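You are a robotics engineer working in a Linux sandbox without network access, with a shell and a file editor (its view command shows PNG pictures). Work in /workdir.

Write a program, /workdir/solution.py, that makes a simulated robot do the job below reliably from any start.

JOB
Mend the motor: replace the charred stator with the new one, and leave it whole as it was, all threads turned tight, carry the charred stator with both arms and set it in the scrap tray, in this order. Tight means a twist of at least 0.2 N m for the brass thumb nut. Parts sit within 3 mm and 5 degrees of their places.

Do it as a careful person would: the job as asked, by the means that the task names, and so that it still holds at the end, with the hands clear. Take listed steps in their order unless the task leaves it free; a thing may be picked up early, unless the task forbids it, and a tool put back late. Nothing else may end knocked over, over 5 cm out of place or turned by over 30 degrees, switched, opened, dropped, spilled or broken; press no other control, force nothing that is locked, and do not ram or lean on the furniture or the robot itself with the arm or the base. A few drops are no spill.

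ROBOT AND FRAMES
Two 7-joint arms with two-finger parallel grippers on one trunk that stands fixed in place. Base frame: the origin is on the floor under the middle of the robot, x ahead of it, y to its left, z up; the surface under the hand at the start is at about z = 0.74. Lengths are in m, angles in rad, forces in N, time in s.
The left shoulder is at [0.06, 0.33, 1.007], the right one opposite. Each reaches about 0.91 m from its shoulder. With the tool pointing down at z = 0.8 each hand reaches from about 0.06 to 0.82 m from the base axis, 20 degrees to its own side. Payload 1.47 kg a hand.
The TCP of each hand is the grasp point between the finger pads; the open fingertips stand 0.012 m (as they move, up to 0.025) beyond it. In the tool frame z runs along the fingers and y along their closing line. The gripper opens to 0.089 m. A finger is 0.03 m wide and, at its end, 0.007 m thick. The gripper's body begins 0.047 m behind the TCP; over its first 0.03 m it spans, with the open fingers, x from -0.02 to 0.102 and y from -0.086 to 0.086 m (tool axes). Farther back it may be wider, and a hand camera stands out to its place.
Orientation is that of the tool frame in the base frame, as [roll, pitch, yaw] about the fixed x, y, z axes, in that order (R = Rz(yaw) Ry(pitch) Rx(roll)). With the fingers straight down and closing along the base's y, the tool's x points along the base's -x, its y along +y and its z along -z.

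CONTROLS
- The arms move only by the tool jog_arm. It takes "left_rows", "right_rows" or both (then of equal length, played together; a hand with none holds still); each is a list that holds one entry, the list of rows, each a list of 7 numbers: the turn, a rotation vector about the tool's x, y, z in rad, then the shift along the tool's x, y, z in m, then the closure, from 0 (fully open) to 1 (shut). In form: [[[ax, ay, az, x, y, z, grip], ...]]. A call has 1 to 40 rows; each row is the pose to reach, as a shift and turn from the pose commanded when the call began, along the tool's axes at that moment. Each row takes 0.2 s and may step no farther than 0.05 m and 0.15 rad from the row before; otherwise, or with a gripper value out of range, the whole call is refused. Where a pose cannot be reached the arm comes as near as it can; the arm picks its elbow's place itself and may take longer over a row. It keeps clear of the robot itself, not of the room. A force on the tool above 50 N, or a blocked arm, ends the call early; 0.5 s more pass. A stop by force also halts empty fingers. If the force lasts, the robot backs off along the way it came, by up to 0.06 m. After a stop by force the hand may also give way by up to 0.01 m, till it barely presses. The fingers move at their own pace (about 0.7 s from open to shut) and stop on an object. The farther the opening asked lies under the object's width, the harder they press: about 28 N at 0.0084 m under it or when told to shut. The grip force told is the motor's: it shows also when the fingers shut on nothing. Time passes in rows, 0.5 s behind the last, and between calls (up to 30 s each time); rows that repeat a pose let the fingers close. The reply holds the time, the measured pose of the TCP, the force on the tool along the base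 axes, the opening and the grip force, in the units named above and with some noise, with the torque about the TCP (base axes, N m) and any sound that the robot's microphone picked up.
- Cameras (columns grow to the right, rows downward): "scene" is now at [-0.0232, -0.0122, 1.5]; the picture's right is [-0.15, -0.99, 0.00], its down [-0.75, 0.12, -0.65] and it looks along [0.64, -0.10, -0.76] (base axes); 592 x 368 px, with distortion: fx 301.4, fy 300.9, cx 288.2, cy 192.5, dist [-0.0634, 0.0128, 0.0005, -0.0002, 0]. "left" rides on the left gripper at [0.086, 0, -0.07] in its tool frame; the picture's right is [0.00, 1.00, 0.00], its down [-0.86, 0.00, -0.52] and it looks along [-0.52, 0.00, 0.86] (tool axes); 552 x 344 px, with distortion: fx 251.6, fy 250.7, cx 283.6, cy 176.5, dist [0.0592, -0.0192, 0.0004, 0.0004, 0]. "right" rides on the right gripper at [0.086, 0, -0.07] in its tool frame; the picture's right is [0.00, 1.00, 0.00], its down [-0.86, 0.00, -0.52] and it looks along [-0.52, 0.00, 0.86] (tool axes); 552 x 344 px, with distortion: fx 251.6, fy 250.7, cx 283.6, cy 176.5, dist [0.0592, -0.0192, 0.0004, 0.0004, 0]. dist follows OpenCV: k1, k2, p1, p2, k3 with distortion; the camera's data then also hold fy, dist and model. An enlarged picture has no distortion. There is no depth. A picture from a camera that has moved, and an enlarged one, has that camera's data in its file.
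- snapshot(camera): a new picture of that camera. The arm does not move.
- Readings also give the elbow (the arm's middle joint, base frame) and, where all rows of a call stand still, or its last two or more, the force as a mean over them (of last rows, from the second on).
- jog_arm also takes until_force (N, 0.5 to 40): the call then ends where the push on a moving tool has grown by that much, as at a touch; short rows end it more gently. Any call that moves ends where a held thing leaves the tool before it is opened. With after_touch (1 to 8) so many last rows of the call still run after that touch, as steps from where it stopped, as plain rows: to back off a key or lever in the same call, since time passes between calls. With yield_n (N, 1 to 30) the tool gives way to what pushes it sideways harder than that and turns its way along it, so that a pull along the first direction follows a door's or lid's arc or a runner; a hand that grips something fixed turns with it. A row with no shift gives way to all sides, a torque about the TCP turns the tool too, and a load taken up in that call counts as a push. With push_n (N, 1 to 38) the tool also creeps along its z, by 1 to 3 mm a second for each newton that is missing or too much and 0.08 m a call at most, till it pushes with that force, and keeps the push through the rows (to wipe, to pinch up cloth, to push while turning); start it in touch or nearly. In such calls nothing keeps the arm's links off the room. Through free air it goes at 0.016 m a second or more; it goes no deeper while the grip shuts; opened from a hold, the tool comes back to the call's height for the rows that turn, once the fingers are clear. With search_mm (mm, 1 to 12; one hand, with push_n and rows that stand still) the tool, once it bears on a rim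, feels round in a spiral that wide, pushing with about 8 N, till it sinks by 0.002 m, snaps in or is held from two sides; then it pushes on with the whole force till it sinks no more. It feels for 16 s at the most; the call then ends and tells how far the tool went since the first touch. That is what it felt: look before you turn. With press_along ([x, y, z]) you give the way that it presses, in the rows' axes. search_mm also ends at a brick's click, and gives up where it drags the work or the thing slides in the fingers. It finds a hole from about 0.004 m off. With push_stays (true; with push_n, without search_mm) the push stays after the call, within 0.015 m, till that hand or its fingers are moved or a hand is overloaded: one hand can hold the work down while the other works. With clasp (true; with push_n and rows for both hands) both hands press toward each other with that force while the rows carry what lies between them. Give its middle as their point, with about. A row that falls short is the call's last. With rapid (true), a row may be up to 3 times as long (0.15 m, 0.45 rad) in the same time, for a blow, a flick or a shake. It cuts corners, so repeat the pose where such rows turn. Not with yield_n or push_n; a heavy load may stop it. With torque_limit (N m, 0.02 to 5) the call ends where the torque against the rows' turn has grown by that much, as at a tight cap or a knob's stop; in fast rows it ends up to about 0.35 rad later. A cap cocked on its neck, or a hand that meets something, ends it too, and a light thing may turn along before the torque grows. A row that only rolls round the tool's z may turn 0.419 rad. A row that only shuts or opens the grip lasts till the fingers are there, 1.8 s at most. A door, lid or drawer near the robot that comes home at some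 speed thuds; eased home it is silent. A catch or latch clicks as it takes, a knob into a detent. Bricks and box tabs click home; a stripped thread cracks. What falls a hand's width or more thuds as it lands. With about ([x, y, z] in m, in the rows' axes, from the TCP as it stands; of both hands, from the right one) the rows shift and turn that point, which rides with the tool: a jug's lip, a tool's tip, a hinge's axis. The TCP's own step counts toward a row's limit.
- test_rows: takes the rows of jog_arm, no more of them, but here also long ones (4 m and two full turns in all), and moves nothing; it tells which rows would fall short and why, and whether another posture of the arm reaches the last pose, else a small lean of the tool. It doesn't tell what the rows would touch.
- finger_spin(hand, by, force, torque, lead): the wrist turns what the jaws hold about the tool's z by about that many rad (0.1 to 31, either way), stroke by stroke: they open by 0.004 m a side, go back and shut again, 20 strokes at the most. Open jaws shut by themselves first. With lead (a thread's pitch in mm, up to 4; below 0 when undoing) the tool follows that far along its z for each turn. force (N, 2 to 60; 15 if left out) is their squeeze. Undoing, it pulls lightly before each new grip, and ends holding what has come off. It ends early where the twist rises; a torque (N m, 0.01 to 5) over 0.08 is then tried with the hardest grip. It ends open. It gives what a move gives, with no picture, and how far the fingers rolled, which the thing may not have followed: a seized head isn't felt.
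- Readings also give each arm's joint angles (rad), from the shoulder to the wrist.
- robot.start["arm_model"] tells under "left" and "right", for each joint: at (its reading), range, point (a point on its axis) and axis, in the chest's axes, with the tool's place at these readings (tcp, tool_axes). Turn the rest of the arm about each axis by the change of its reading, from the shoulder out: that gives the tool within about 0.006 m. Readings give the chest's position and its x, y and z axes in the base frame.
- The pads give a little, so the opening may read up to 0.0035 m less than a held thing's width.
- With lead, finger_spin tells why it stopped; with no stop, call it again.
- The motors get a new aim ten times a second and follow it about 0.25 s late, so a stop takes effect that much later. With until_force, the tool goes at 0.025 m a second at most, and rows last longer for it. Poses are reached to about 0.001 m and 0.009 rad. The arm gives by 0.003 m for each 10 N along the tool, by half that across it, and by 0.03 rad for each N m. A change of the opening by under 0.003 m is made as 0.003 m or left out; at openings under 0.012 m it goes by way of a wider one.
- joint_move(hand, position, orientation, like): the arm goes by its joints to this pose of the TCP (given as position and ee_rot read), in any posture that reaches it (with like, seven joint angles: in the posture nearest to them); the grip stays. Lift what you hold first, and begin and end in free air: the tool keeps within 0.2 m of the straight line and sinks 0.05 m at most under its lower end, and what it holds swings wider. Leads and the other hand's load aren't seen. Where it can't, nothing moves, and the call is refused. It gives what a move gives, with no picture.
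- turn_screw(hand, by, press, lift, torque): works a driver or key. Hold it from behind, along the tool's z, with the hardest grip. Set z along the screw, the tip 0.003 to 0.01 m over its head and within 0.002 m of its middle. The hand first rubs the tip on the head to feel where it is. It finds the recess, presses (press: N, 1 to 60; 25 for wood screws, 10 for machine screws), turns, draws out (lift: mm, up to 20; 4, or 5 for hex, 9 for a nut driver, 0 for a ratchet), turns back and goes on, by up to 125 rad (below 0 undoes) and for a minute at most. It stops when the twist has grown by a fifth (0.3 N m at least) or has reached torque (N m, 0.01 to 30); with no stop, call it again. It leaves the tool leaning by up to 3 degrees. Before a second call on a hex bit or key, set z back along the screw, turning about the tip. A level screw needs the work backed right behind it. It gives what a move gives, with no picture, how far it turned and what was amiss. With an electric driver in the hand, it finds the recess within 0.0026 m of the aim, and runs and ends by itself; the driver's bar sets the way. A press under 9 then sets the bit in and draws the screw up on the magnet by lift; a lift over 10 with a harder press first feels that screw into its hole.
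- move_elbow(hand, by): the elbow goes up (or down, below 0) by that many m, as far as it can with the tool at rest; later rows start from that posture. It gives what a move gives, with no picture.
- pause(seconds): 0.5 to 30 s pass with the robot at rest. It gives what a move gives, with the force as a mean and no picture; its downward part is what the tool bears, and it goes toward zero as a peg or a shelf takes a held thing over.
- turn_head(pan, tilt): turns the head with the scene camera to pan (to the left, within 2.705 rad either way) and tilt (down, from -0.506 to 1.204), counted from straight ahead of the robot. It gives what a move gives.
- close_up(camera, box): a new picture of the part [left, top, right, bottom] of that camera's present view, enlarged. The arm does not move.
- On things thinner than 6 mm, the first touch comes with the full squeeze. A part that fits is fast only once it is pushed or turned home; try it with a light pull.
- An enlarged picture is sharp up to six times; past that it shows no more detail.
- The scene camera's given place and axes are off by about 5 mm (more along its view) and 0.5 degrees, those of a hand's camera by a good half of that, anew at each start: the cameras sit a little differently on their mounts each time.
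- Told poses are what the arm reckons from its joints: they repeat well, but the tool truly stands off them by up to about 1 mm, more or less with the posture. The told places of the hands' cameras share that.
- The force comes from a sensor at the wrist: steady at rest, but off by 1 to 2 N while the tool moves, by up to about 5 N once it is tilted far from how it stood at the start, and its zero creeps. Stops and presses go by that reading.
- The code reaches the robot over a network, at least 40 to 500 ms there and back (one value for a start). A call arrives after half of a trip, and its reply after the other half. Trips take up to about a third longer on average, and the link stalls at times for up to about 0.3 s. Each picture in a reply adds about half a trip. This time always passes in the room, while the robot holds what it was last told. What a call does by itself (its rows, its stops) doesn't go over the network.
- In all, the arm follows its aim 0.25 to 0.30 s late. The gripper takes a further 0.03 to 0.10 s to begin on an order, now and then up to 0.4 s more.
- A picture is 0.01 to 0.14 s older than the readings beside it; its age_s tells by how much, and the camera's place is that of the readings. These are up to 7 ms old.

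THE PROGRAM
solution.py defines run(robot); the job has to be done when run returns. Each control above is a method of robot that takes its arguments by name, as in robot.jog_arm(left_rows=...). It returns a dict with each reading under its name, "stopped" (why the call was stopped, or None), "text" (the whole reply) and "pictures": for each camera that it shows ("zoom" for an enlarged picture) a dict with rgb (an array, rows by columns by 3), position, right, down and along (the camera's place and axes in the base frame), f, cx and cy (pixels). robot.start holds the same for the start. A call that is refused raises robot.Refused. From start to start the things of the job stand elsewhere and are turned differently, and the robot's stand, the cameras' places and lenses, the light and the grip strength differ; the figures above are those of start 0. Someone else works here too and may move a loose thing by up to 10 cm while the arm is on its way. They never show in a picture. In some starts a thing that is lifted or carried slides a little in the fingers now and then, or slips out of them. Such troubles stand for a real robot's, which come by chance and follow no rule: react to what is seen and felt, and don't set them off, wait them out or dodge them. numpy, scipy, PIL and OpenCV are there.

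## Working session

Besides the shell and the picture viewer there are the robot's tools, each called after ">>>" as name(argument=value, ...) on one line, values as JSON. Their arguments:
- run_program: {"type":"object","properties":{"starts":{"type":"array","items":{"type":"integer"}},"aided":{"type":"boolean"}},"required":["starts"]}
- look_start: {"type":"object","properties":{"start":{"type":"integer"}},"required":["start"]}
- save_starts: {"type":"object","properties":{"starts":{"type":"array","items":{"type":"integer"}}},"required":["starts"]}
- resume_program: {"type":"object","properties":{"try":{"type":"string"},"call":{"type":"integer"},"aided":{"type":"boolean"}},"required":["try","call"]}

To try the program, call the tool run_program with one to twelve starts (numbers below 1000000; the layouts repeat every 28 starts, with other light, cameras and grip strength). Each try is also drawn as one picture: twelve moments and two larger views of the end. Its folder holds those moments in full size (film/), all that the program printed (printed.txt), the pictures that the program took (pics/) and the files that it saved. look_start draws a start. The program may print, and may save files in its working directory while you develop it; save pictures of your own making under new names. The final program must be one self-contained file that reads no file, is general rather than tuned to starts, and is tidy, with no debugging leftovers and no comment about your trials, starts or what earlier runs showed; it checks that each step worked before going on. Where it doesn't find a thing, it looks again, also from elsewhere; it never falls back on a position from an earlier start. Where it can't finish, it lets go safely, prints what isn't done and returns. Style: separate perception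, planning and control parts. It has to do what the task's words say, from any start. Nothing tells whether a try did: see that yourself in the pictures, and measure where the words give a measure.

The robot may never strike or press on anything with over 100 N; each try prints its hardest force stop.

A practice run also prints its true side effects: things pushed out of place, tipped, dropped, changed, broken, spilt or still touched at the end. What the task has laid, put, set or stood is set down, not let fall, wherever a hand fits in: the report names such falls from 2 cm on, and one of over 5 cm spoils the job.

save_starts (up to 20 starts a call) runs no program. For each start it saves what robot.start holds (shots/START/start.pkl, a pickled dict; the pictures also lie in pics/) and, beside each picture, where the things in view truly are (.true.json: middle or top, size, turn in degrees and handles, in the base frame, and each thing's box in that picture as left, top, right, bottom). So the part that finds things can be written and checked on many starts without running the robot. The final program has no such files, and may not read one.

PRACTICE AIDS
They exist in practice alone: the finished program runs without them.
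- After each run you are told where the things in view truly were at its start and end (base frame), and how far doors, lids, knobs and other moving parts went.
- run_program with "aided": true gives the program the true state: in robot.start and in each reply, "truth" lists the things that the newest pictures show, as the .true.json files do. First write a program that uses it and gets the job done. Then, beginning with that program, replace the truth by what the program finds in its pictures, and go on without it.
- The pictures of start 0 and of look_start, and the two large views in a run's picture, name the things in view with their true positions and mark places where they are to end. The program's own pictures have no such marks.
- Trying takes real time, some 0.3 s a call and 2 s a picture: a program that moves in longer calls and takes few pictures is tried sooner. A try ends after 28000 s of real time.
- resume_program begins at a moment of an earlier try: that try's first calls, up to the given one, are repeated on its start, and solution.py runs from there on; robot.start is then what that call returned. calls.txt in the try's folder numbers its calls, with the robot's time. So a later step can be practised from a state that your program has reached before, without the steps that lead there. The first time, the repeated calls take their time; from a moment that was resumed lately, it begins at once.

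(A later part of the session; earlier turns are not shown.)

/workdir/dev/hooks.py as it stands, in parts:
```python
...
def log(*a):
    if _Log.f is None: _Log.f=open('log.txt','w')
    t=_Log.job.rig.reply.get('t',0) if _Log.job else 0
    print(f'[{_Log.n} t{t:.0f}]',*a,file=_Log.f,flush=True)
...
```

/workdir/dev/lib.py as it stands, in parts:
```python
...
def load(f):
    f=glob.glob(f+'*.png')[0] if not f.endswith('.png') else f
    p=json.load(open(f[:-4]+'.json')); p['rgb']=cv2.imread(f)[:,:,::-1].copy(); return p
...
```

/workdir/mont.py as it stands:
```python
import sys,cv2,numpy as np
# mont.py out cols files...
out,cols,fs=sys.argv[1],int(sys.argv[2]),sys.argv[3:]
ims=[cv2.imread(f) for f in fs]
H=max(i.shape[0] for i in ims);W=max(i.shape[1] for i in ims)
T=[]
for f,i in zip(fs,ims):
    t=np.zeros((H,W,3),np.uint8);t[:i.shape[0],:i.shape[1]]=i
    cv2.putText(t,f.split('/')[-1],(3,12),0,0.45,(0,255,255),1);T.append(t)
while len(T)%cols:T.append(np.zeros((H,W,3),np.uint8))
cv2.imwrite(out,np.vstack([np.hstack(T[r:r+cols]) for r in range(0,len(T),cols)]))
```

```bash
cd /workdir; sed -n '/take off nut 2/,/fit and tighten nut 1/p' runs/022_start3/log.txt | grep -a -v -E "\] stroke " | sed -e 's/ tilt 0//; s/ tare.*lean/ lean/; s/ J .*//' | cut -c1-135
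```

```text
[194 t412] ===== take off nut 2
[198 t419] stereo r NUT 660.6 -53.9 826.9 off 2.5 2.5 1.9 ~brass thu d -0.4 0.1 z0.811 yaw -89.0 | nut0.69 nut0.72
[206 t437] take top 660.6 -53.9 825.0 h -1.97 F -0.3 0.6 0.4 r: e 0.0 0.5 0.3 F -0.1 0.3 0.3 w 24.8 g 28 lean 0.00
[243 t517] comes_free 1.0 top 660.7 -53.5 836.6 h 2.83 F 0.2 -0.1 -0.7 r: e 0.3 -0.2 0.5 F 0.4 -0.3 -0.8 w 23.9 g 28
[245 t525] carry  top 545.1 -125.8 813.0 h 0.40 F 0.3 -0.2 -0.6 r: e 0.1 0.4 0.2 F 0.5 -0.4 -0.7 w 23.9 g 28
[246 t528] lower 778.0 False top 545.1 -125.8 778.0 h 0.40 F 0.3 -0.3 -0.4 r: e 0.4 -0.6 0.7 F 0.5 -0.5 -0.5 w 23.9 g 28
[247 t531] lower 758.0 True top 545.1 -125.8 768.6 h 0.40 F 0.6 -0.4 0.1 r: e 0.2 0.2 0.0 F 0.8 -0.6 0.0 w 23.9 g 28
[252 t539] stereo r NUT 545.4 -125.9 770.7 off 0.3 -0.1 2.7 ~brass thu d -0.6 0.1 z0.754 yaw 165.0 | nut0.87 nut0.88
[252 t539] ===== take off nut 3
[256 t546] stereo r NUT 663.6 -205.4 827.4 off 2.6 1.6 2.4 ~brass thu d -0.4 0.6 z0.811 yaw -89.0 | nut0.74 nut0.72
[266 t566] take top 663.6 -205.4 825.0 h -2.20 F -0.7 0.2 0.1 r: e 0.0 0.3 -0.4 F -0.2 -0.1 0.3 w 23.9 g 28 lean 0.00
[303 t645] comes_free 1.0 top 663.6 -205.0 836.6 h 2.60 F -0.2 -0.2 -0.5 r: e -0.3 -0.2 0.6 F 0.2 -0.4 -0.3 w 24.8 g 28
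[305 t652] carry  top 570.1 -170.8 813.0 h 0.90 F -0.2 -0.2 -0.3 r: e 0.2 -0.1 0.3 F 0.2 -0.4 -0.1 w 24.8 g 28
[306 t655] lower 778.0 False top 570.1 -170.8 778.0 h 0.90 F -0.0 -0.2 -0.3 r: e -0.2 -0.4 0.5 F 0.4 -0.4 -0.1 w 24.8 g 28
[307 t658] lower 758.0 True top 570.1 -170.8 768.1 h 0.90 F -0.0 -0.3 0.2 r: e 0.1 0.3 0.1 F 0.4 -0.5 0.4 w 24.8 g 28
[312 t667] stereo r NUT 570.2 -170.9 769.3 off 0.1 -0.1 1.3 ~brass thu d 0.2 0.1 z0.754 yaw -152.0 | nut0.88 nut0.89
[312 t667] ===== take off the cover
[315 t676] find_tray 721.5 165.8 740.0 -14.9 ~scrap d 0.5 -1.2 z0.744 yaw -105.0 tilt None
[319 t683] stereo l SHAFT_END 705.5 -130.1 866.0 off 0.4 0.7 1.0 ~top ball  d -0.5 -1.1 z0.804 yaw -89.0 | sha0.84 sha0.83
[327 t697] take top 705.5 -130.1 829.0 h -0.62 F -0.2 0.3 1.2 l: e 0.4 0.1 0.1 F -0.2 0.5 1.1 w 44.9 g 28 lean 0.45
[329 t701] weigh 3.28 top 705.5 -130.1 841.0 h -0.62 F -0.1 -0.1 -3.3 l: e 0.1 0.2 -0.5 F -0.0 0.1 -3.4 w 44.4 g 27
[330 t705] lift  top 705.5 -130.1 913.0 h -0.62 F -0.0 -0.2 -3.2 l: e 0.2 -0.6 -0.8 F 0.0 0.0 -3.3 w 44.4 g 28
[331 t709] carry  top 721.5 165.8 825.0 h -0.24 F -0.1 -0.6 -2.8 l: e 0.5 0.4 0.5 F -0.1 -0.4 -2.9 w 44.4 g 28
[332 t712] lower 790.0 False top 721.5 165.8 790.0 h -0.24 F -0.0 -0.4 -2.7 l: e 1.0 0.6 0.3 F 0.0 -0.2 -2.8 w 44.4 g 28
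[333 t715] lower 770.0 True top 721.5 165.8 780.1 h -0.24 F 0.2 -0.3 -1.8 l: e 0.3 0.6 -0.0 F 0.2 -0.1 -1.9 w 44.4 g 28
[334 t717] ===== take off the bearing
[339 t730] stereo r SHAFT_END 705.6 -128.8 867.1 off 0.1 1.4 2.1 ~top ball  d -0.4 0.2 z0.804 yaw -89.0 | sha0.88 sha0.86
[346 t743] take top 705.6 -128.8 810.0 h 0.30 F -0.3 0.0 0.1 r: e -0.0 0.2 0.1 F 0.0 -0.4 0.4 w 34.0 g 28 lean 0.00
[348 t748] lift  top 705.6 -128.8 884.0 h 0.30 F 0.1 0.1 -0.6 r: e 0.5 0.1 0.1 F 0.4 -0.3 -0.2 w 34.0 g 28
[349 t753] carry  top 555.6 161.2 796.0 h 0.78 F -0.2 0.0 -0.5 r: e -0.0 -0.4 -0.0 F 0.1 -0.4 -0.1 w 34.0 g 28
[350 t756] lower 761.0 False top 555.6 161.2 761.0 h 0.78 F -0.2 0.2 -0.4 r: e -0.1 0.1 0.3 F 0.1 -0.2 0.0 w 34.0 g 28
[351 t759] lower 741.0 True top 555.6 161.2 751.1 h 0.78 F -0.2 0.1 0.5 r: e -0.0 -0.1 0.0 F 0.1 -0.3 0.9 w 34.0 g 28
[356 t767] stereo r BEARING 555.7 160.9 752.2 off 0.1 -0.3 1.2 ~top ball  d -1.3 -0.1 z0.745 yaw -61.0 | bea0.96 bea0.94
[356 t767] ===== take out the charred stator
[360 t775] stereo r SHAFT_END 705.7 -128.8 866.8 off 0.0 -0.0 1.8 ~charred s d -0.3 0.2 z0.805 yaw -89.0 | sha0.91 sha0.91
[371 t801] take top 705.7 -128.8 865.0 h 1.75 F 0.6 -0.0 0.0 l: e 0.1 0.1 0.3 F 0.7 0.5 -0.8 w 14.7 g 28 r: e -0.0 0.2 -0.2 F -1.2 -0.6
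[373 t805] weigh 17.07 top 705.7 -128.8 877.0 h 1.75 F 0.2 -0.1 -17.1 l: e 0.4 0.2 -1.5 F 0.0 0.7 -10.2 w 14.7 g 28 r: e 0.1 0.4 -2.0 F
[374 t808] lift  top 705.7 -128.8 939.0 h 1.75 F -0.2 0.4 -17.0 l: e 0.4 0.5 -0.5 F 1.0 -0.5 -8.8 w 14.7 g 28 r: e 0.2 0.3 -0.7 F -2.3 
[375 t813] carry  top 545.1 -5.8 939.0 h 1.57 F -0.1 0.2 -17.3 l: e 1.2 1.0 0.2 F 1.1 1.3 -9.5 w 14.7 g 28 r: e 0.4 0.6 0.3 F -2.2 -1.2
[376 t817] lower 870.0 False top 545.1 -5.8 870.0 h 1.57 F 0.1 0.3 -17.2 l: e 0.5 0.5 0.2 F 1.0 1.6 -8.7 w 14.7 g 28 r: e 0.0 0.1 0.5 F
[377 t820] lower 850.0 True top 545.1 -5.8 860.6 h 1.57 F 1.2 0.3 -13.8 l: e 0.5 0.8 0.0 F 2.3 -0.2 -8.0 w 14.7 g 28 r: e -0.2 1.0 0.0 
[378 t823] ===== fit the new stator
[383 t837] stereo r HOUSING 705.1 -128.9 794.8 off -0.5 -0.1 1.8 ~maroon mo d -0.9 0.1 z0.775 yaw -89.0 | hou0.79 hou0.80
[387 t845] stereo r SHAFT_END 718.6 -426.9 875.4 off 0.1 0.2 1.4 ~new stato d 0.6 1.1 z0.814 yaw -92.0 | sha0.87 sha0.86
[391 t850] stereo r SHAFT_END 718.6 -427.0 876.1 off 0.1 -0.2 2.1 ~new stato d 0.6 1.0 z0.814 yaw -92.0 | sha0.89 sha0.86
[398 t865] take top 718.6 -427.0 874.0 h 0.64 F 0.7 0.6 0.6 r: e 0.3 0.6 1.0 F 0.8 0.1 0.8 w 14.7 g 28 lean 0.00
[406 t886] stereo r SHAFT_END 630.8 -312.7 875.8 off -2.7 -0.8 1.8 ~new stato d -0.2 0.3 z0.814 yaw -88.0 | sha0.87 sha0.87
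[415 t909] take top 630.8 -312.7 874.0 h 2.01 F -0.5 0.1 0.1 l: e -0.3 -0.3 -0.9 F -0.6 0.7 -0.3 w 14.7 g 28 r: e 0.2 -0.5 -0.2 F -0.7 
[417 t913] weigh 16.71 top 630.8 -312.7 886.0 h 2.01 F -0.3 0.0 -16.7 l: e 0.0 0.1 -3.3 F -0.7 1.7 -8.2 w 14.7 g 28 r: e 0.4 0.2 -2.7 F
[418 t916] lift  top 630.8 -312.7 939.0 h 2.01 F 0.0 -0.1 -16.9 l: e 0.1 0.3 -0.9 F 1.3 -0.5 -8.1 w 14.7 g 27 r: e 0.4 0.0 -0.4 F -2.1 
[419 t920] carry  top 705.1 -128.9 939.0 h 1.75 F -0.3 0.3 -17.6 l: e 0.1 0.1 -1.2 F 2.5 1.2 -10.3 w 14.7 g 28 r: e 0.2 0.2 -0.3 F -3.6
[420 t923] lower 901.0 False top 705.1 -128.9 901.0 h 1.75 F 0.0 -0.2 -17.5 l: e -0.2 -0.4 -1.5 F 1.7 0.2 -10.7 w 14.7 g 28 r: e -0.0 -
[424 t930] lower 886.0 False top 705.1 -128.9 886.0 h 1.75 F -0.1 -0.1 -17.5 l: e 0.2 0.3 -0.2 F 3.0 1.1 -13.2 w 14.7 g 28 r: e -0.0 -0
[425 t933] lower 875.0 False top 705.1 -128.9 875.0 h 1.75 F 0.7 0.1 -17.5 l: e 0.1 0.3 -0.5 F 3.0 1.5 -13.0 w 14.7 g 28 r: e -0.3 -0.1
[426 t935] lower 868.0 False top 705.1 -128.9 868.0 h 1.75 F -0.1 -0.0 -17.3 l: e 0.1 -0.1 -0.1 F 2.4 1.8 -12.5 w 14.7 g 28 r: e -0.2 -
[427 t937] lower 860.0 True top 705.1 -128.9 865.1 h 1.75 F 0.2 0.7 -17.6 l: e 0.0 -0.5 0.0 F 1.2 1.4 -10.6 w 14.7 g 28 r: e -0.1 -0.4 
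[433 t954] stereo r SHAFT_END 705.1 -128.9 866.5 off 0.0 0.0 1.5 ~maroon mo d -0.9 0.1 z0.775 yaw -89.0 | sha0.86 sha0.88
[433 t954] ===== fit the bearing
[437 t959] stereo r SHAFT_END 705.0 -129.0 866.6 off -0.1 -0.2 1.6 ~new stato d 0.0 1.0 z0.805 yaw -104.0 | sha0.87 sha0.87
[441 t966] stereo r BEARING 555.6 161.0 753.9 off -0.1 0.1 2.9 ~top ball  d -1.4 -0.0 z0.745 yaw -61.0 | bea0.96 bea0.96
[450 t982] take top 555.6 161.0 751.0 h 0.78 F 0.0 -0.1 0.1 r: e 0.2 -0.3 0.1 F 0.1 -0.5 0.3 w 33.6 g 28 lean 0.00
[451 t987] carry  top 705.0 -129.0 884.0 h 0.30 F -0.0 -0.0 -0.6 r: e -0.8 -0.3 0.0 F 0.1 -0.4 -0.3 w 33.6 g 28
[455 t994] lower 869.0 False top 705.0 -129.0 869.0 h 0.30 F -0.1 -0.0 -0.4 r: e -0.5 0.0 0.0 F 0.0 -0.4 -0.1 w 33.6 g 28
[457 t1005] lower 813.0 False top 705.0 -129.0 813.0 h 0.30 F -0.2 -0.1 -0.5 r: e -0.3 0.1 0.2 F -0.1 -0.5 -0.2 w 33.6 g 28
[458 t1007] lower 806.0 True top 705.0 -129.0 810.0 h 0.30 F -0.4 -0.2 0.2 r: e -0.4 0.1 -0.0 F -0.3 -0.6 0.5 w 33.6 g 28
[459 t1010] ===== fit the cover
[464 t1023] stereo l SHAFT_END 705.1 -130.2 866.7 off 0.0 -1.2 1.7 ~new stato d 0.1 -0.2 z0.805 yaw -104.0 | sha0.79 sha0.83
[468 t1026] triad 705.1 -130.2 866.7 0.0134 0.01899464808853791 ['0.0075 r88.1', '0.0038 r88.1', '0.0056 r87.9'] stu0.70 stu0.71 stu0.7
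[472 t1034] stereo l COVER 721.3 165.3 781.9 off -0.1 -0.5 1.9 ~scrap d 0.3 -1.7 z0.744 yaw -105.0 tilt None | cov0.86 cov0.90
[483 t1051] take top 721.3 165.3 780.0 h -0.24 F 0.2 0.8 1.4 l: e 0.5 0.0 0.9 F -0.0 0.9 1.6 w 44.4 g 28 lean 0.45
[485 t1054] weigh 3.22 top 721.3 165.3 792.0 h -0.24 F 0.1 0.0 -3.2 l: e 0.4 0.2 0.2 F -0.1 0.1 -3.0 w 44.4 g 28
[486 t1056] lift  top 721.3 165.3 821.0 h -0.24 F -0.1 0.1 -3.5 l: e 0.1 0.4 0.0 F -0.3 0.2 -3.3 w 44.4 g 28
[487 t1060] carry  top 705.1 -130.2 913.0 h -0.62 F 0.1 0.3 -3.7 l: e -0.7 -0.5 0.4 F -0.1 0.4 -3.5 w 44.4 g 28
[491 t1064] triad 705.1 -129.9 881.0 0.0288 0.03520319270752704 ['0.0036 r88.2', None, '0.0092 r87.7'] hol0.97 cov0.78 hol0.86 hol0.85 
[497 t1081] lower 857.0 False top 705.0 -130.5 857.0 h -0.64 F 0.2 0.3 -3.6 l: e -0.1 0.1 0.0 F 0.0 0.4 -3.4 w 44.4 g 28
[498 t1084] lower 842.0 False top 705.0 -130.5 842.0 h -0.64 F -0.0 0.6 -3.3 l: e 0.3 -0.1 1.0 F -0.2 0.7 -3.1 w 44.4 g 28
[499 t1087] lower 832.0 False top 705.0 -130.5 832.0 h -0.64 F 0.1 0.5 -3.5 l: e 0.2 -0.0 0.8 F -0.1 0.6 -3.3 w 44.4 g 28
[500 t1089] lower 825.0 True top 705.0 -130.5 829.8 h -0.64 F -0.1 0.5 -1.9 l: e 0.2 0.2 0.0 F -0.3 0.6 -1.7 w 44.4 g 28
[505 t1096] stereo l COVER 704.8 -131.5 829.6 off -0.3 -1.2 0.6 ~new stato d -0.2 -1.5 z0.805 yaw -104.0 | cov0.73 cov0.71
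[505 t1096] ===== fit and tighten nut 1
```

```bash
cd /workdir && cat > dev/lg.sh <<'E'
#!/bin/bash
# lg.sh run_dir from to [width]
sed -n "/$2/,/$3/p" runs/$1/log.txt | sed -e 's/ tilt 0//; s/ tilt None//; s/ tare.*lean/ lean/; s/ J .*//; s/ top / /; s/\([lr]\): e \([^F]*\)F [^w]*w/\1:e \2w/g' | cut -c1-${4:-130}
E
chmod +x dev/lg.sh; dev/lg.sh 022_start3 "tighten nut 1" "tighten nut 2" | awk '!/stroke/ || NR<16 || NR>34'; echo; dev/lg.sh 022_start3 "tighten nut 2" "tighten nut 3"
```

```text
[505 t1096] ===== fit and tighten nut 1
[510 t1111] stereo r STUD 792.8 -127.3 813.1 off -0.2 1.2 2.1 ~maroon mo d 86.8 1.7 z0.775 yaw -89.0 | stu0.79 stu0.77
[514 t1118] stereo r NUT 546.1 112.0 768.9 off -0.1 0.2 0.9 ~brass thu d -0.9 0.0 z0.754 yaw -41.0 | nut0.83 nut0.89
[524 t1134] take 546.1 112.0 768.0 h 0.74 F -0.0 0.0 0.0 r:e -0.8 0.3 -0.3 w 24.8 g 28 lean 0.45
[525 t1139] carry  792.8 -127.3 847.0 h 1.12 F -0.2 -0.0 -0.2 r:e -0.5 1.1 -0.3 w 24.8 g 28
[528 t1144] lower 836.0 False 792.8 -127.3 836.0 h 1.12 F -0.1 -0.1 -0.0 r:e 0.3 -0.3 0.5 w 24.8 g 28
[529 t1146] lower 828.0 True 792.8 -127.3 830.9 h 1.12 F -0.1 -0.1 0.5 r:e -0.2 -0.0 0.0 w 24.8 g 28
[530 t1150] stroke 792.8 -127.3 829.7 h -0.58 F 4.2 1.2 -0.6 r:e 0.6 -0.0 0.5 w 23.9 g 28 M 0.03
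[535 t1162] stroke 792.9 -127.2 831.1 h -0.63 F 0.2 -0.3 -1.6 r:e 0.5 -0.2 -0.6 w 23.9 g 28 M -0.01
[540 t1174] stroke 792.9 -127.2 830.8 h -0.63 F 1.3 1.2 -0.3 r:e 0.3 -0.2 -0.2 w 23.9 g 28 M 0.00
[545 t1185] stroke 792.9 -127.2 830.5 h -0.63 F 1.3 1.8 -0.3 r:e 0.6 -0.3 -0.4 w 23.9 g 28 M 0.01
[550 t1198] stroke 792.9 -127.2 830.2 h -0.63 F 3.1 -1.6 -0.2 r:e 0.9 -0.8 0.0 w 23.9 g 28 M 0.01
[555 t1209] stroke 793.0 -127.2 829.9 h -0.63 F 0.5 -0.0 -0.5 r:e 0.0 -0.3 0.0 w 23.9 g 28 M -0.03
[557 t1212] comes_free 0.0 793.0 -127.2 829.9 h -0.63 F 1.2 0.2 -0.6 r:e 0.0 -0.3 0.0 w 23.9 g 28
[562 t1224] stroke 792.9 -127.3 829.6 h -0.63 F 1.2 0.6 -0.5 r:e 0.4 -0.4 0.3 w 23.9 g 28 M -0.01
[678 t1465] twist 0.307 792.5 -128.0 825.0 h -0.23 F 3.2 -2.2 -1.0 r:e 0.6 -0.0 1.3 w 23.9 g 28
[679 t1468] ===== fit and tighten nut 2

[679 t1468] ===== fit and tighten nut 2
[683 t1473] stereo r STUD 660.4 -53.7 812.9 off 1.2 1.5 1.9 ~new stato d -44.6 76.3 z0.805 yaw -104.0 | stu0.86 stu0.78
[687 t1480] stereo r NUT 545.4 -126.0 770.0 off -0.0 -0.1 2.0 ~brass thu d -0.6 0.0 z0.754 yaw 165.0 | nut0.86 nut0.87
[697 t1497] take 545.4 -126.0 768.0 h 0.40 F -0.1 0.1 0.2 r:e -0.7 -0.2 0.1 w 23.9 g 28 lean 0.00
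[698 t1501] carry  660.4 -53.7 847.0 h 1.28 F -0.1 0.1 -0.6 r:e -0.3 -0.4 -0.1 w 23.9 g 28
[702 t1508] lower 836.0 False 660.4 -53.7 836.0 h 1.28 F -0.1 -0.0 -0.4 r:e -0.1 0.4 -0.2 w 23.9 g 28
[703 t1510] lower 828.0 True 660.4 -53.7 831.1 h 1.28 F 0.2 -0.3 0.4 r:e 0.2 -0.0 0.0 w 23.9 g 28
[704 t1513] stroke 660.4 -53.7 829.9 h -0.42 F 0.1 1.7 1.6 r:e -0.4 0.8 0.8 w 23.7 g 28 M -0.01
[709 t1522] stroke 660.5 -53.4 830.6 h -1.97 F 0.6 0.4 -0.1 r:e -0.1 -0.5 -0.8 w 23.9 g 28 M 0.03
[714 t1533] stroke 660.6 -53.3 829.8 h -1.97 F 0.1 -0.0 -0.1 r:e -0.1 0.0 -0.7 w 24.8 g 28 M 0.02
[716 t1536] comes_free 0.0 660.6 -53.3 829.8 h -1.97 F 0.0 -0.0 0.1 r:e -0.1 0.0 -0.7 w 24.8 g 28
[721 t1547] stroke 660.6 -53.3 829.1 h -1.97 F -0.0 -0.4 0.1 r:e -0.2 -0.0 -1.0 w 24.8 g 28 M -0.01
[726 t1557] stroke 660.5 -53.2 828.3 h -1.97 F 0.3 -0.1 0.1 r:e 0.2 0.2 -0.9 w 23.9 g 27 M -0.01
[731 t1568] stroke 660.6 -53.2 827.5 h -1.97 F -0.7 -2.8 0.1 r:e -0.1 -0.4 -1.5 w 24.8 g 28 M 0.03
[736 t1578] stroke 660.6 -53.3 826.8 h -1.97 F -0.9 -2.2 0.0 r:e -0.1 -0.5 -1.1 w 23.9 g 28 M 0.03
[741 t1588] stroke 660.6 -53.2 826.0 h -1.97 F 0.4 -0.6 -0.1 r:e -0.0 -0.1 -1.1 w 24.8 g 28 M 0.03
[746 t1599] stroke 660.6 -53.2 825.3 h -1.97 F -0.0 -0.5 0.5 r:e 0.1 0.1 -0.6 w 24.4 g 28 M 0.17
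[751 t1609] stroke 660.6 -53.2 825.0 h -1.97 F -0.2 -1.0 0.0 r:e -0.1 0.0 -0.9 w 24.4 g 28 M 0.19
[756 t1618] stroke 660.6 -53.2 825.0 h -0.42 F 0.9 0.4 -0.1 r:e 0.0 -0.3 -0.7 w 24.4 g 28 M -0.03
[761 t1626] stroke 660.6 -53.3 825.0 h -0.42 F -0.3 -0.1 0.0 r:e -0.1 -0.1 -1.4 w 24.4 g 28 M -0.02
[782 t1650] twist 0.325 660.5 -53.3 825.0 h -0.07 F 0.4 -0.3 0.1 r:e 0.2 0.0 -1.4 w 24.4 g 28
[783 t1653] ===== fit and tighten nut 3
```

```bash
cd /workdir && dev/lg.sh 022_start0 "take off nut 3" "take off the cover" | grep -v stroke; dev/lg.sh 022_start0 "tighten nut 3" "END"; grep -a -E "SOUND|STOP|SHORT|RAISED" runs/022_*/log.txt | cut -c1-200
```

```text
[169 t350] ===== take off nut 3
[173 t356] stereo r NUT 561.7 -157.1 826.4 off 1.9 -0.3 1.4 ~brass thu d -0.3 -1.1 z0.811 yaw -90.0 | nut0.72 nut0.71
[177 t370] take 561.7 -157.1 825.0 h -2.07 F -1.2 0.1 0.3 r:e -0.5 0.1 0.2 w 24.5 g 28 lean 0.00
[214 t447] comes_free 1.0 561.7 -156.5 836.6 h 2.73 F 0.1 -0.2 -0.5 r:e 0.2 -0.5 0.2 w 24.5 g 28
[216 t454] carry  439.3 224.1 813.0 h 0.97 F 0.0 -0.1 -0.6 r:e 0.0 0.2 0.4 w 24.5 g 28
[217 t457] lower 778.0 False 439.3 224.1 778.0 h 0.97 F -0.2 -0.4 -0.6 r:e 0.0 -0.0 0.3 w 24.5 g 28
[218 t460] lower 758.0 True 439.3 224.1 768.0 h 0.97 F 0.0 -0.4 -0.0 r:e 0.1 0.3 -0.0 w 24.5 g 28
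[223 t468] stereo r NUT 439.5 223.3 769.1 off 0.2 -0.9 1.1 ~brass thu d 0.5 -1.7 z0.754 yaw -151.0 | nut0.79 nut0.88
[223 t468] ===== take off the cover
[619 t1242] ===== fit and tighten nut 3
[623 t1247] stereo r STUD 560.5 -158.7 812.8 off 0.7 -1.1 1.8 ~new stato d -43.5 -77.7 z0.805 yaw -102.0 | stu0.83 stu0.79
[627 t1254] stereo r NUT 439.5 223.2 769.1 off -0.0 -0.1 1.1 ~brass thu d 0.5 -1.8 z0.754 yaw -151.0 | nut0.79 nut0.89
[637 t1271] take RAISED Slip('the right hand has not got hold of it') 439.5 223.2 768.0 h 0.97 F 0.0 -0.0 -0.0 r:e 0.5 -0.3 -0.2 w
[640 t1278] stereo r NUT None  | nut0.04
[644 t1283] stereo r NUT None  | nut0.49 nut0.28
[648 t1289] stereo r NUT None  | nut0.49 nut0.16
[652 t1295] stereo r NUT None  | nut0.54 nut0.27
[653 t1300] END
runs/022_start0/log.txt:[637 t1271] take RAISED Slip('the right hand has not got hold of it') top 439.5 223.2 768.0 h 0.97 F 0.0 -0.0 -0.0 r: e 0.5 -0.3 -0.2 F -1.1 -0.5 -0.6 w 0.0 g 23
runs/022_start14/log.txt:[516 t1128] take RAISED Trouble('the right arm did not get to its place') top 500.0 225.5 768.0 h 0.90 F -0.4 0.7 0.5 r: e 0.0 0.0 0.0 F -0.4 0.7 0.5 w 34.7 g 0
runs/022_start7/log.txt:[1014 t1699] take RAISED Trouble('the right arm did not get to its place') top 588.3 -125.6 768.0 h 0.07 F 0.3 0.4 -0.8 r: e 0.0 0.0 0.0 F 0.3 0.4 -0.8 w 34.4 g 0
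```

View /workdir/runs/022_start0/film.png

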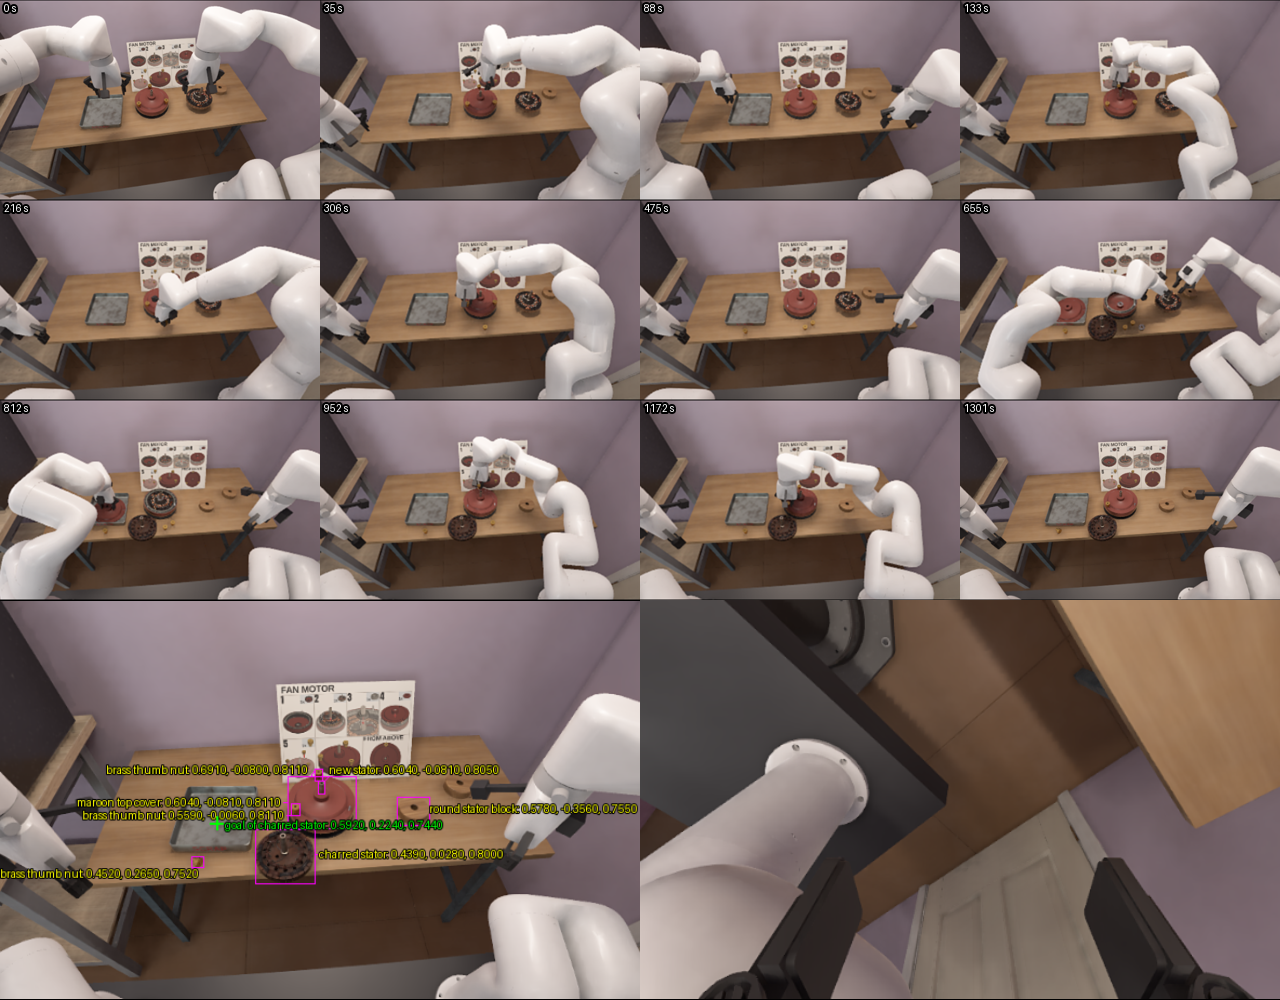

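```bash
cd /workdir && sed -n '626,640p' runs/022_start0/calls.txt | cut -c1-200; echo; sed -n '511,519p' runs/022_start14/calls.txt | cut -c1-200; echo; sed -n '1008,1017p' runs/022_start7/calls.txt | cut -c1-200; ls runs/022_start0/pics/*.png | tail -12 | xargs python3 mont.py /tmp/m.png 4; python3 -c "
import cv2; im=cv2.imread('/tmp/m.png'); cv2.imwrite('/tmp/m.png',cv2.resize(im,None,fx=.55,fy=.55,interpolation=cv2.INTER_AREA))"
```

```text
626 1254.5 s jog_arm
627 1254.8 s close_up
628 1258.4 s jog_arm
629 1259.4 s jog_arm
630 1260.5 s jog_arm
631 1261.7 s jog_arm
632 1265.2 s jog_arm
633 1266.3 s jog_arm
634 1267.3 s jog_arm
635 1268.4 s jog_arm
636 1269.9 s jog_arm
637 1271.3 s jog_arm
638 1274.2 s jog_arm
639 1277.6 s jog_arm
640 1278.0 s close_up

511 1119.7 s close_up
512 1123.6 s jog_arm
513 1124.0 s close_up
514 1125.8 s jog_arm
515 1126.2 s close_up
516 1127.9 s jog_arm

1008 1690.8 s jog_arm
1009 1690.9 s close_up
1010 1693.4 s jog_arm
1011 1693.4 s close_up
1012 1695.1 s jog_arm
1013 1695.2 s close_up
1014 1698.7 s jog_arm
1015 1700.7 s jog_arm
1016 1704.7 s jog_arm
```

View /tmp/m.png

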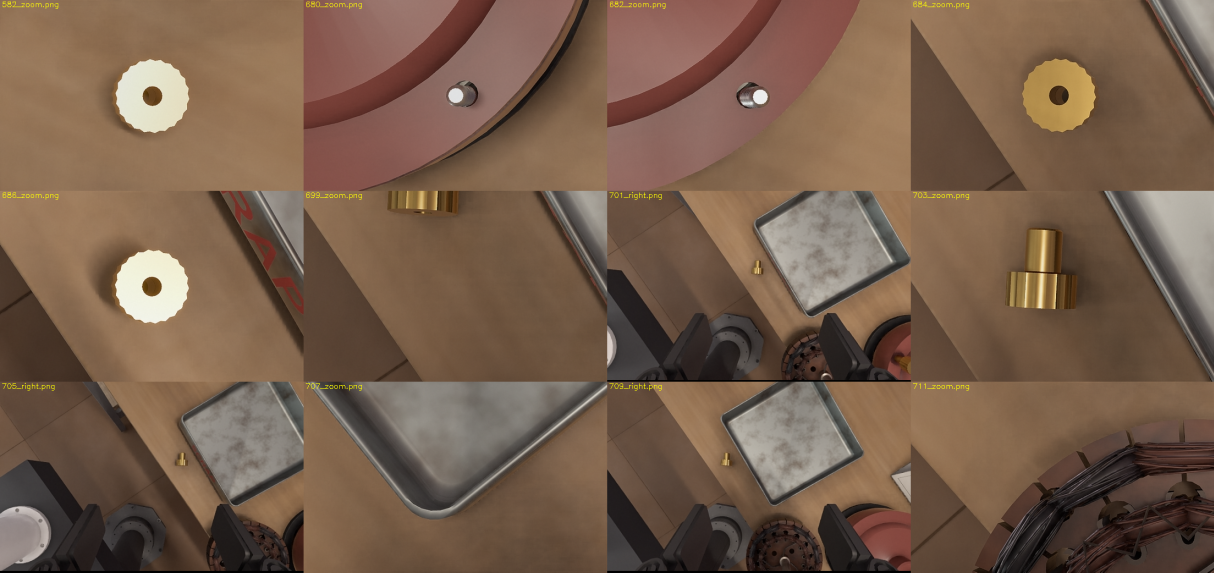

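```bash
cd /workdir && cat > solution.py <<'E'
def run(robot):
    open('reply.txt','w').write(robot.start['text'])
    r=robot.snapshot(camera='right')
    open('reply.txt','a').write('\n'+str([ (t['name'],t.get('centre'),t.get('tilt')) for t in r.get('truth',[]) if 'nut' in t['name']]))
    robot.snapshot(camera='scene')
E
```

```text
(no output)
```

>>> resume_program(try="022_start14", call=516, aided=true)

```text
start 14: the program ran to its end; ended at 1129 s after 2 calls; force stops 0; side effects: none; picture: runs/023_start14/film.png
truly, at the start (base frame, m): new stator middle [0.653, -0.239, 0.814], turned -89.0 degrees; maroon top cover middle [0.655, -0.03, 0.811], turned -90.0 degrees; brass thumb nut middle [0.743, -0.03, 0.811], turned -90.0 degrees; brass thumb nut middle [0.611, 0.046, 0.811], turned -90.0 degrees; brass thumb nut middle [0.611, -0.106, 0.811], turned -90.0 degrees; charred stator middle [0.655, -0.03, 0.805], turned -90.0 degrees; scrap top [0.732, 0.294, 0.744], turned -94.0 degrees; round stator block middle [0.653, -0.239, 0.755], turned -89.0 degrees; maroon motor housing middle [0.655, -0.03, 0.775], turned -90.0 degrees
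truly, at the end (base frame, m): new stator middle [0.654, -0.031, 0.805], turned -114.0 degrees; maroon top cover middle [0.654, -0.032, 0.811], turned -91.0 degrees; brass thumb nut middle [0.501, 0.227, 0.754], turned 152.0 degrees; brass thumb nut middle [0.499, -0.015, 0.754], turned 162.0 degrees; brass thumb nut middle [0.5, -0.066, 0.754], turned 178.0 degrees; charred stator middle [0.5, 0.106, 0.8], turned -91.0 degrees; scrap top [0.661, 0.299, 0.744], turned -95.0 degrees; scrap tray middle [0.661, 0.299, 0.757], turned -95.0 degrees; maroon motor housing middle [0.654, -0.031, 0.775], turned -91.0 degrees
```

```bash
cd /workdir; cat runs/023*/reply.txt | cut -c1-700
```

```text
t: 1127.9
left_position: [0.2708, 0.3906, 1.0205]
left_ee_rot: [-3.141, 0.0, -0.55]
left_force: [-0.1, -0.4, 0.1]
left_moment: [0.07, -0.04, 0.0]
left_gripper_width: 0.0887
left_grip_force: 0.0
left_joint angles: [-2.531, 1.15, 2.625, 2.567, -0.471, 1.658, -0.213]
left_elbow: [-0.1291, 0.4938, 1.169]
right_position: [0.4508, 0.2164, 0.9356]
right_ee_rot: [3.135, -0.544, 0.902]
right_force: [-0.4, 0.7, 0.5]
right_moment: [-0.1, -0.03, -0.07]
right_gripper_width: 0.0347
right_grip_force: 0.0
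right_joint angles: [3.061, -1.243, -1.541, 1.724, -1.639, 1.166, 0.834]
right_elbow: [0.34, -0.3, 1.103]
right hand out of reach, approached as far as the arm can: row 3 (row 3: joint 1 at its end (1 is at the shoulder); short by 0.022 m and 0.122 rad)
right joints allow a turn about the tool's z of: [2.094, -3.84]
chest position: [0.0001, -0.0, 1.007]
chest axes: [[1.0, 0.0, 0.0], [0.0, 1.0, 0.0], [0.0, 0.0, 1.0]]
head pan, tilt: [-0.08, 0.86]
[('brass thumb nut', [0.501, 0.227, 0.754], 0), ('brass thumb nut', [0.499, -0.015, 0.754], 0), ('brass thumb nut', [0.5, -0.066, 0.754], 0)]
```

```bash
cd /workdir && for s in 14 7 3; do echo == $s; grep -a " J " runs/022_start$s/log.txt | sed -e 's/take top//; s/ F .* \([lr]\): e.* lean/ \1 lean/' | cut -c1-130; done; python3 - <<'E'
import pickle,numpy as np
d=pickle.load(open('shots/0/start.pkl','rb'))
m=d['arm_model']['right']
print({k:(v if k!='joints' else None) for k,v in m.items()})
for j in m['joints']: print(j)
E
```

```text
== 14
[57 t103]  623.0 302.3 775.0 h 1.49 l lean 0.00 J 0.4 0.6 -0.4 1.8 0.3 0.8 1.3
[76 t145]  741.4 -30.5 825.0 h -0.44 r lean 0.30 J 0.9 1.2 -0.9 0.9 0.6 1.1 0.7
[223 t473]  611.4 45.3 825.0 h -2.87 l lean 0.00 J 0.1 0.7 0.5 1.5 -0.4 1.0 -2.2
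[284 t606]  608.0 -105.8 825.0 h -2.01 r lean 0.00 J 1.2 1.0 -1.2 1.6 1.0 1.2 1.9
[346 t738]  653.4 -31.3 829.0 h -0.55 l lean 0.05 J 0.5 0.9 0.0 1.1 -0.0 1.1 0.0
[366 t784]  653.6 -31.2 810.0 h 0.47 r lean 0.00 J 3.0 -1.2 -1.9 1.2 -1.1 1.4 0.5
[391 t845]  653.7 -31.5 865.0 h 1.57 r lean -0.79 -0.52 J 0.2 0.7 0.2 1.5 0.9 0.8 1.3 / 2.6 -1.2 -1.9 1.5 -0.7 0.9 2.3
[418 t914]  651.8 -239.8 874.0 h 2.01 r lean -0.79 -0.52 J 0.5 1.0 0.4 1.3 0.3 0.3 2.4 / 2.4 -1.2 -1.9 1.3 -0.6 1.4 1.5
[454 t992]  531.9 -106.2 751.0 h 2.84 r lean 0.00 J 2.5 -1.3 -1.7 1.9 -1.4 1.4 -1.6
[487 t1063]  657.9 299.2 780.0 h -0.06 l lean 0.05 J -2.5 -0.8 2.5 1.7 0.6 0.9 -0.4
== 7
[56 t82]  627.0 340.1 775.0 h 1.34 l lean 0.00 J 0.6 0.7 -0.7 1.8 0.6 0.9 1.0
[72 t106]  727.7 429.4 775.0 h -0.22 l lean 0.00 J 0.1 1.0 -0.4 1.2 0.4 1.1 -0.6
[91 t139]  792.5 -30.3 825.0 h -0.46 r lean 0.65 J 1.0 1.3 -1.0 0.9 0.5 0.8 0.9
[227 t395]  660.6 45.1 825.0 h -2.84 l lean 0.00 J 0.3 0.8 0.2 1.2 -0.2 1.1 -2.3
[285 t510]  660.4 -106.2 825.0 h -2.04 r lean 0.00 J 1.0 1.1 -1.1 1.3 0.9 1.3 1.9
[345 t623]  703.1 -30.9 829.0 h -0.51 l lean 0.25 J 0.6 0.9 -0.1 1.2 0.1 0.8 -0.1
[365 t664]  705.0 -30.9 810.0 h 0.43 r lean 0.10 J 0.8 1.1 -0.8 1.0 0.8 1.2 -0.3
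[390 t711]  704.9 -30.9 865.0 h 1.57 r lean -0.79 -0.52 J 0.4 0.9 -0.1 1.2 1.0 1.0 1.4 / 0.7 1.0 -0.7 1.2 1.2 1.3 1.3
[417 t770]  647.4 -247.9 874.0 h 2.01 r lean -0.79 -0.52 J 0.6 0.9 0.3 1.2 0.5 0.3 2.3 / 0.4 0.9 -0.7 1.3 1.0 1.6 0.7
[451 t832]  545.5 -150.7 751.0 h 0.35 r lean 0.10 J 1.1 0.6 -0.8 2.1 0.7 0.6 -0.5
[500 t906]  693.0 273.0 780.0 h -0.10 l lean 0.25 J -0.5 0.8 0.6 1.7 -0.7 0.6 0.4
[540 t975]  547.7 -31.6 768.0 h 0.55 r lean 0.65 J 2.7 -0.7 -2.3 2.1 -2.0 0.3 1.6
[888 t1521]  562.8 -79.9 768.0 h -0.68 l lean 0.00 J 0.2 1.0 0.8 1.3 -0.7 1.1 0.4
== 3
[56 t105]  664.3 181.4 775.0 h 1.31 l lean 0.00 J 0.5 0.8 -0.3 1.5 0.3 0.9 1.4
[73 t144]  792.1 -129.2 825.0 h -0.58 r lean 0.40 J 0.8 1.3 -1.0 0.9 0.7 1.0 0.7
[206 t437]  660.6 -53.9 825.0 h -1.97 r lean 0.00 J 1.0 1.1 -1.0 1.2 0.9 1.3 2.0
[266 t566]  663.6 -205.4 825.0 h -2.20 r lean 0.00 J 1.0 1.0 -1.2 1.5 1.0 1.3 1.9
[327 t697]  705.5 -130.1 829.0 h -0.62 l lean 0.45 J 0.6 1.0 0.1 1.0 -0.1 0.6 0.0
[346 t743]  705.6 -128.8 810.0 h 0.30 r lean 0.00 J 0.7 1.0 -0.7 1.1 0.6 1.2 -0.3
[371 t801]  705.7 -128.8 865.0 h 1.75 r lean -0.79 -0.52 J 0.4 1.0 0.2 1.1 0.8 0.7 1.7 / 0.5 1.0 -0.7 1.1 1.1 1.4 1.1
[398 t865]  718.6 -427.0 874.0 h 0.64 r lean 0.00 J 0.2 0.9 -0.6 1.2 0.5 1.2 -1.0
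[415 t909]  630.8 -312.7 874.0 h 2.01 r lean -0.79 -0.52 J 0.6 1.1 0.3 1.0 0.1 0.3 2.6 / 0.2 0.8 -0.6 1.4 0.8 1.5 0.6
[450 t982]  555.6 161.0 751.0 h 0.78 r lean 0.00 J 0.9 1.1 -0.3 1.0 0.3 1.1 -0.1
[483 t1051]  721.3 165.3 780.0 h -0.24 l lean 0.45 J -0.4 0.9 0.8 1.7 -1.2 0.5 0.7
[524 t1134]  546.1 112.0 768.0 h 0.74 r lean 0.45 J 1.0 0.7 -0.3 1.8 0.7 0.2 -0.5
[697 t1497]  545.4 -126.0 768.0 h 0.40 r lean 0.00 J 1.0 0.6 -0.7 2.0 0.5 0.7 -0.4
[801 t1682]  570.1 -170.8 768.0 h 0.90 r lean 0.00 J 1.0 0.7 -0.8 1.9 0.6 0.8 -1.0
[906 t1884]  545.2 -5.8 860.0 h 1.57 r lean -0.52 -0.79 J -2.0 -0.6 2.3 1.9 1.3 1.0 1.2 / 1.3 0.8 -1.2 2.0 1.6 1.4 1.0
[930 t1939]  616.4 193.8 775.0 h 1.31 l lean 0.00 J -2.0 -1.0 2.0 1.7 1.0 1.1 1.0
{'at': [1.32942, -0.66811, -0.76219, 2.15897, -0.44331, 1.50744, -2.42531], 'range': [[-3.05433, 3.05433], [-2.02458, 2.05949], [-3.05433, 3.05433], [-0.05236, 3.15905], [-3.05433, 3.05433], [-1.65806, 3.10669], [-3.05433, 3.05433]], 'point': [[0.06, -0.33, 0.0], [0.06, -0.33, 0.0], [0.0166, -0.5062, 0.23], [0.0589, -0.486, 0.2535], [0.3419, -0.2837, 0.3019], [0.3419, -0.2837, 0.3019], [0.3993, -0.2339, 0.2049]], 'axis': [[0.0, 0.0, 1.0], [-0.971, 0.239, 0.0], [-0.1481, -0.6015, 0.785], [-0.5728, 0.6992, 0.4278], [0.7529, 0.6552, -0.0629], [-0.6565, 0.7543, -0.0004], [0.0006, 0.0, -1.0]], 'slides': [False, False, False, False, False, False, False], 'tcp': [0.3994, -0.2339, 0.0551], 'tool_axes': [[-1.0, 0.0002, -0.0006], [0.0002, 1.0, 0.0], [0.0006, 0.0, -1.0]]}Traceback (most recent call last):
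  File "<stdin>", line 5, in <module>
KeyError: 'joints'
```

```bash
cd /workdir && grep -a " J " runs/022_start0/log.txt | sed -e 's/take top//; s/ F .* \([lr]\): e.* lean/ \1 lean/' | tail -3 | cut -c1-130;  dev/lg.sh 022_start10 "fit the new" "fit the cover" 120 | tail -22;  dev/lg.sh 022_start10 "fit the cover" "END" 150 | head -32
```

```text
[382 t814]  590.7 222.8 780.0 h -0.20 l lean 0.00 J -2.2 -0.7 2.3 1.9 0.7 0.8 -0.4
[420 t893]  439.2 -92.5 768.0 h 0.56 r lean 0.00 J -0.8 1.1 1.4 2.2 -1.3 1.2 0.8
[533 t1089]  464.0 -136.5 768.0 h 0.90 r lean 0.00 J -0.9 1.2 1.5 2.2 -1.3 1.3 0.4
[416 t790] weigh 16.98 590.7 -344.4 886.0 h 1.92 F 0.3 -0.2 -17.0 l:e 0.4 -0.4 -2.6 w 14.8 g 25 r:e -0.0 0.0 -2.5 w 14.8
[417 t792] lift  590.7 -344.4 939.0 h 1.92 F 0.3 0.3 -17.1 l:e -0.2 0.7 -2.3 w 14.8 g 26 r:e 0.5 -1.8 0.8 w 14.8 g 26
[418 t797] carry  701.8 -180.7 939.0 h 1.83 F 1.0 -0.1 -16.6 l:e 0.3 1.5 -3.0 w 14.8 g 26 r:e 0.5 -1.1 0.4 w 14.8 g 26
[419 t799] lower 901.0 False 701.8 -180.7 901.0 h 1.83 F 1.3 -0.1 -16.4 l:e 0.6 0.8 -2.7 w 14.8 g 26 r:e 0.7 -2.0 0.4 w 
[423 t805] lower 886.0 False 701.8 -180.7 886.0 h 1.83 F 0.7 0.2 -16.5 l:e -0.2 1.2 -1.6 w 14.8 g 26 r:e 0.3 -1.2 1.6 w 
[424 t807] lower 875.0 True 701.8 -180.7 882.0 h 1.83 F 0.7 -1.0 -15.8 l:e 0.2 1.6 0.0 w 14.8 g 26 r:e 0.9 -1.0 0.0 w 14
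[430 t814] lower 875.0 True 702.8 -180.7 877.2 h 1.83 F 0.6 -0.3 -16.8 l:e -0.3 0.8 -0.0 w 14.8 g 26 r:e 0.1 -1.5 -0.0 w
[436 t819] lower 875.0 True 702.3 -179.8 878.7 h 1.83 F 0.6 -1.7 -16.5 l:e 0.1 1.7 0.0 w 14.8 g 26 r:e 0.6 -0.4 0.3 w 14
[442 t825] lower 875.0 False 701.3 -179.8 875.0 h 1.83 F 2.6 -1.4 -16.0 l:e -0.4 1.3 -3.8 w 14.8 g 26 r:e 0.1 -1.2 -0.6 
[443 t828] lower 868.0 True 701.3 -179.8 868.7 h 1.83 F 1.2 -0.1 -12.7 l:e -0.4 0.9 -1.8 w 14.8 g 26 r:e -0.2 -1.3 0.0 w
[449 t833] lower 868.0 False 702.3 -179.8 868.0 h 1.83 F -1.3 -1.7 -15.9 l:e 0.2 0.9 -2.0 w 14.8 g 26 r:e 0.3 -1.2 1.3 w
[450 t834] lower 860.0 True 702.3 -179.8 867.1 h 1.83 F 0.9 0.2 -12.3 l:e -0.4 0.4 0.0 w 14.8 g 26 r:e 0.0 -1.6 1.1 w 14
[456 t850] stereo r SHAFT_END 700.6 -179.2 866.4 off -1.2 1.5 1.4 ~new stato d -0.4 -0.2 z0.805 yaw -109.0 | sha0.87 sha
[456 t850] ===== fit the bearing
[460 t854] stereo r SHAFT_END 700.5 -179.3 865.9 off -0.1 -0.2 0.9 ~new stato d -0.5 -0.3 z0.805 yaw -109.0 | sha0.87 sh
[464 t859] stereo r BEARING 539.4 -200.4 753.4 off 0.1 0.0 2.4 ~top ball  d -0.6 -0.4 z0.745 yaw -63.0 | bea0.97 bea0.94
[474 t874] take 539.4 -200.4 751.0 h 0.86 F 0.0 0.0 0.1 r:e 0.6 -0.1 -0.8 w 34.4 g 26 lean 0.00
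[475 t877] carry  700.5 -179.3 884.0 h 0.23 F -0.2 0.1 -0.9 r:e 0.3 0.2 -0.7 w 34.4 g 25
[479 t883] lower 869.0 False 700.5 -179.3 869.0 h 0.23 F -0.2 0.3 -0.5 r:e -0.1 0.5 -0.5 w 34.4 g 26
[481 t894] lower 813.0 False 700.5 -179.3 813.0 h 0.23 F -0.1 -0.1 -0.3 r:e 0.1 0.4 -0.4 w 34.4 g 26
[482 t896] lower 806.0 True 700.5 -179.3 809.5 h 0.23 F 0.1 -0.2 0.2 r:e 0.2 0.4 0.0 w 34.4 g 26
[483 t898] ===== fit the cover
[483 t898] ===== fit the cover
[488 t911] stereo l SHAFT_END 700.5 -178.4 866.6 off -0.0 0.9 1.6 ~new stato d -0.5 0.6 z0.805 yaw -109.0 | sha0.79 sha0.81
```

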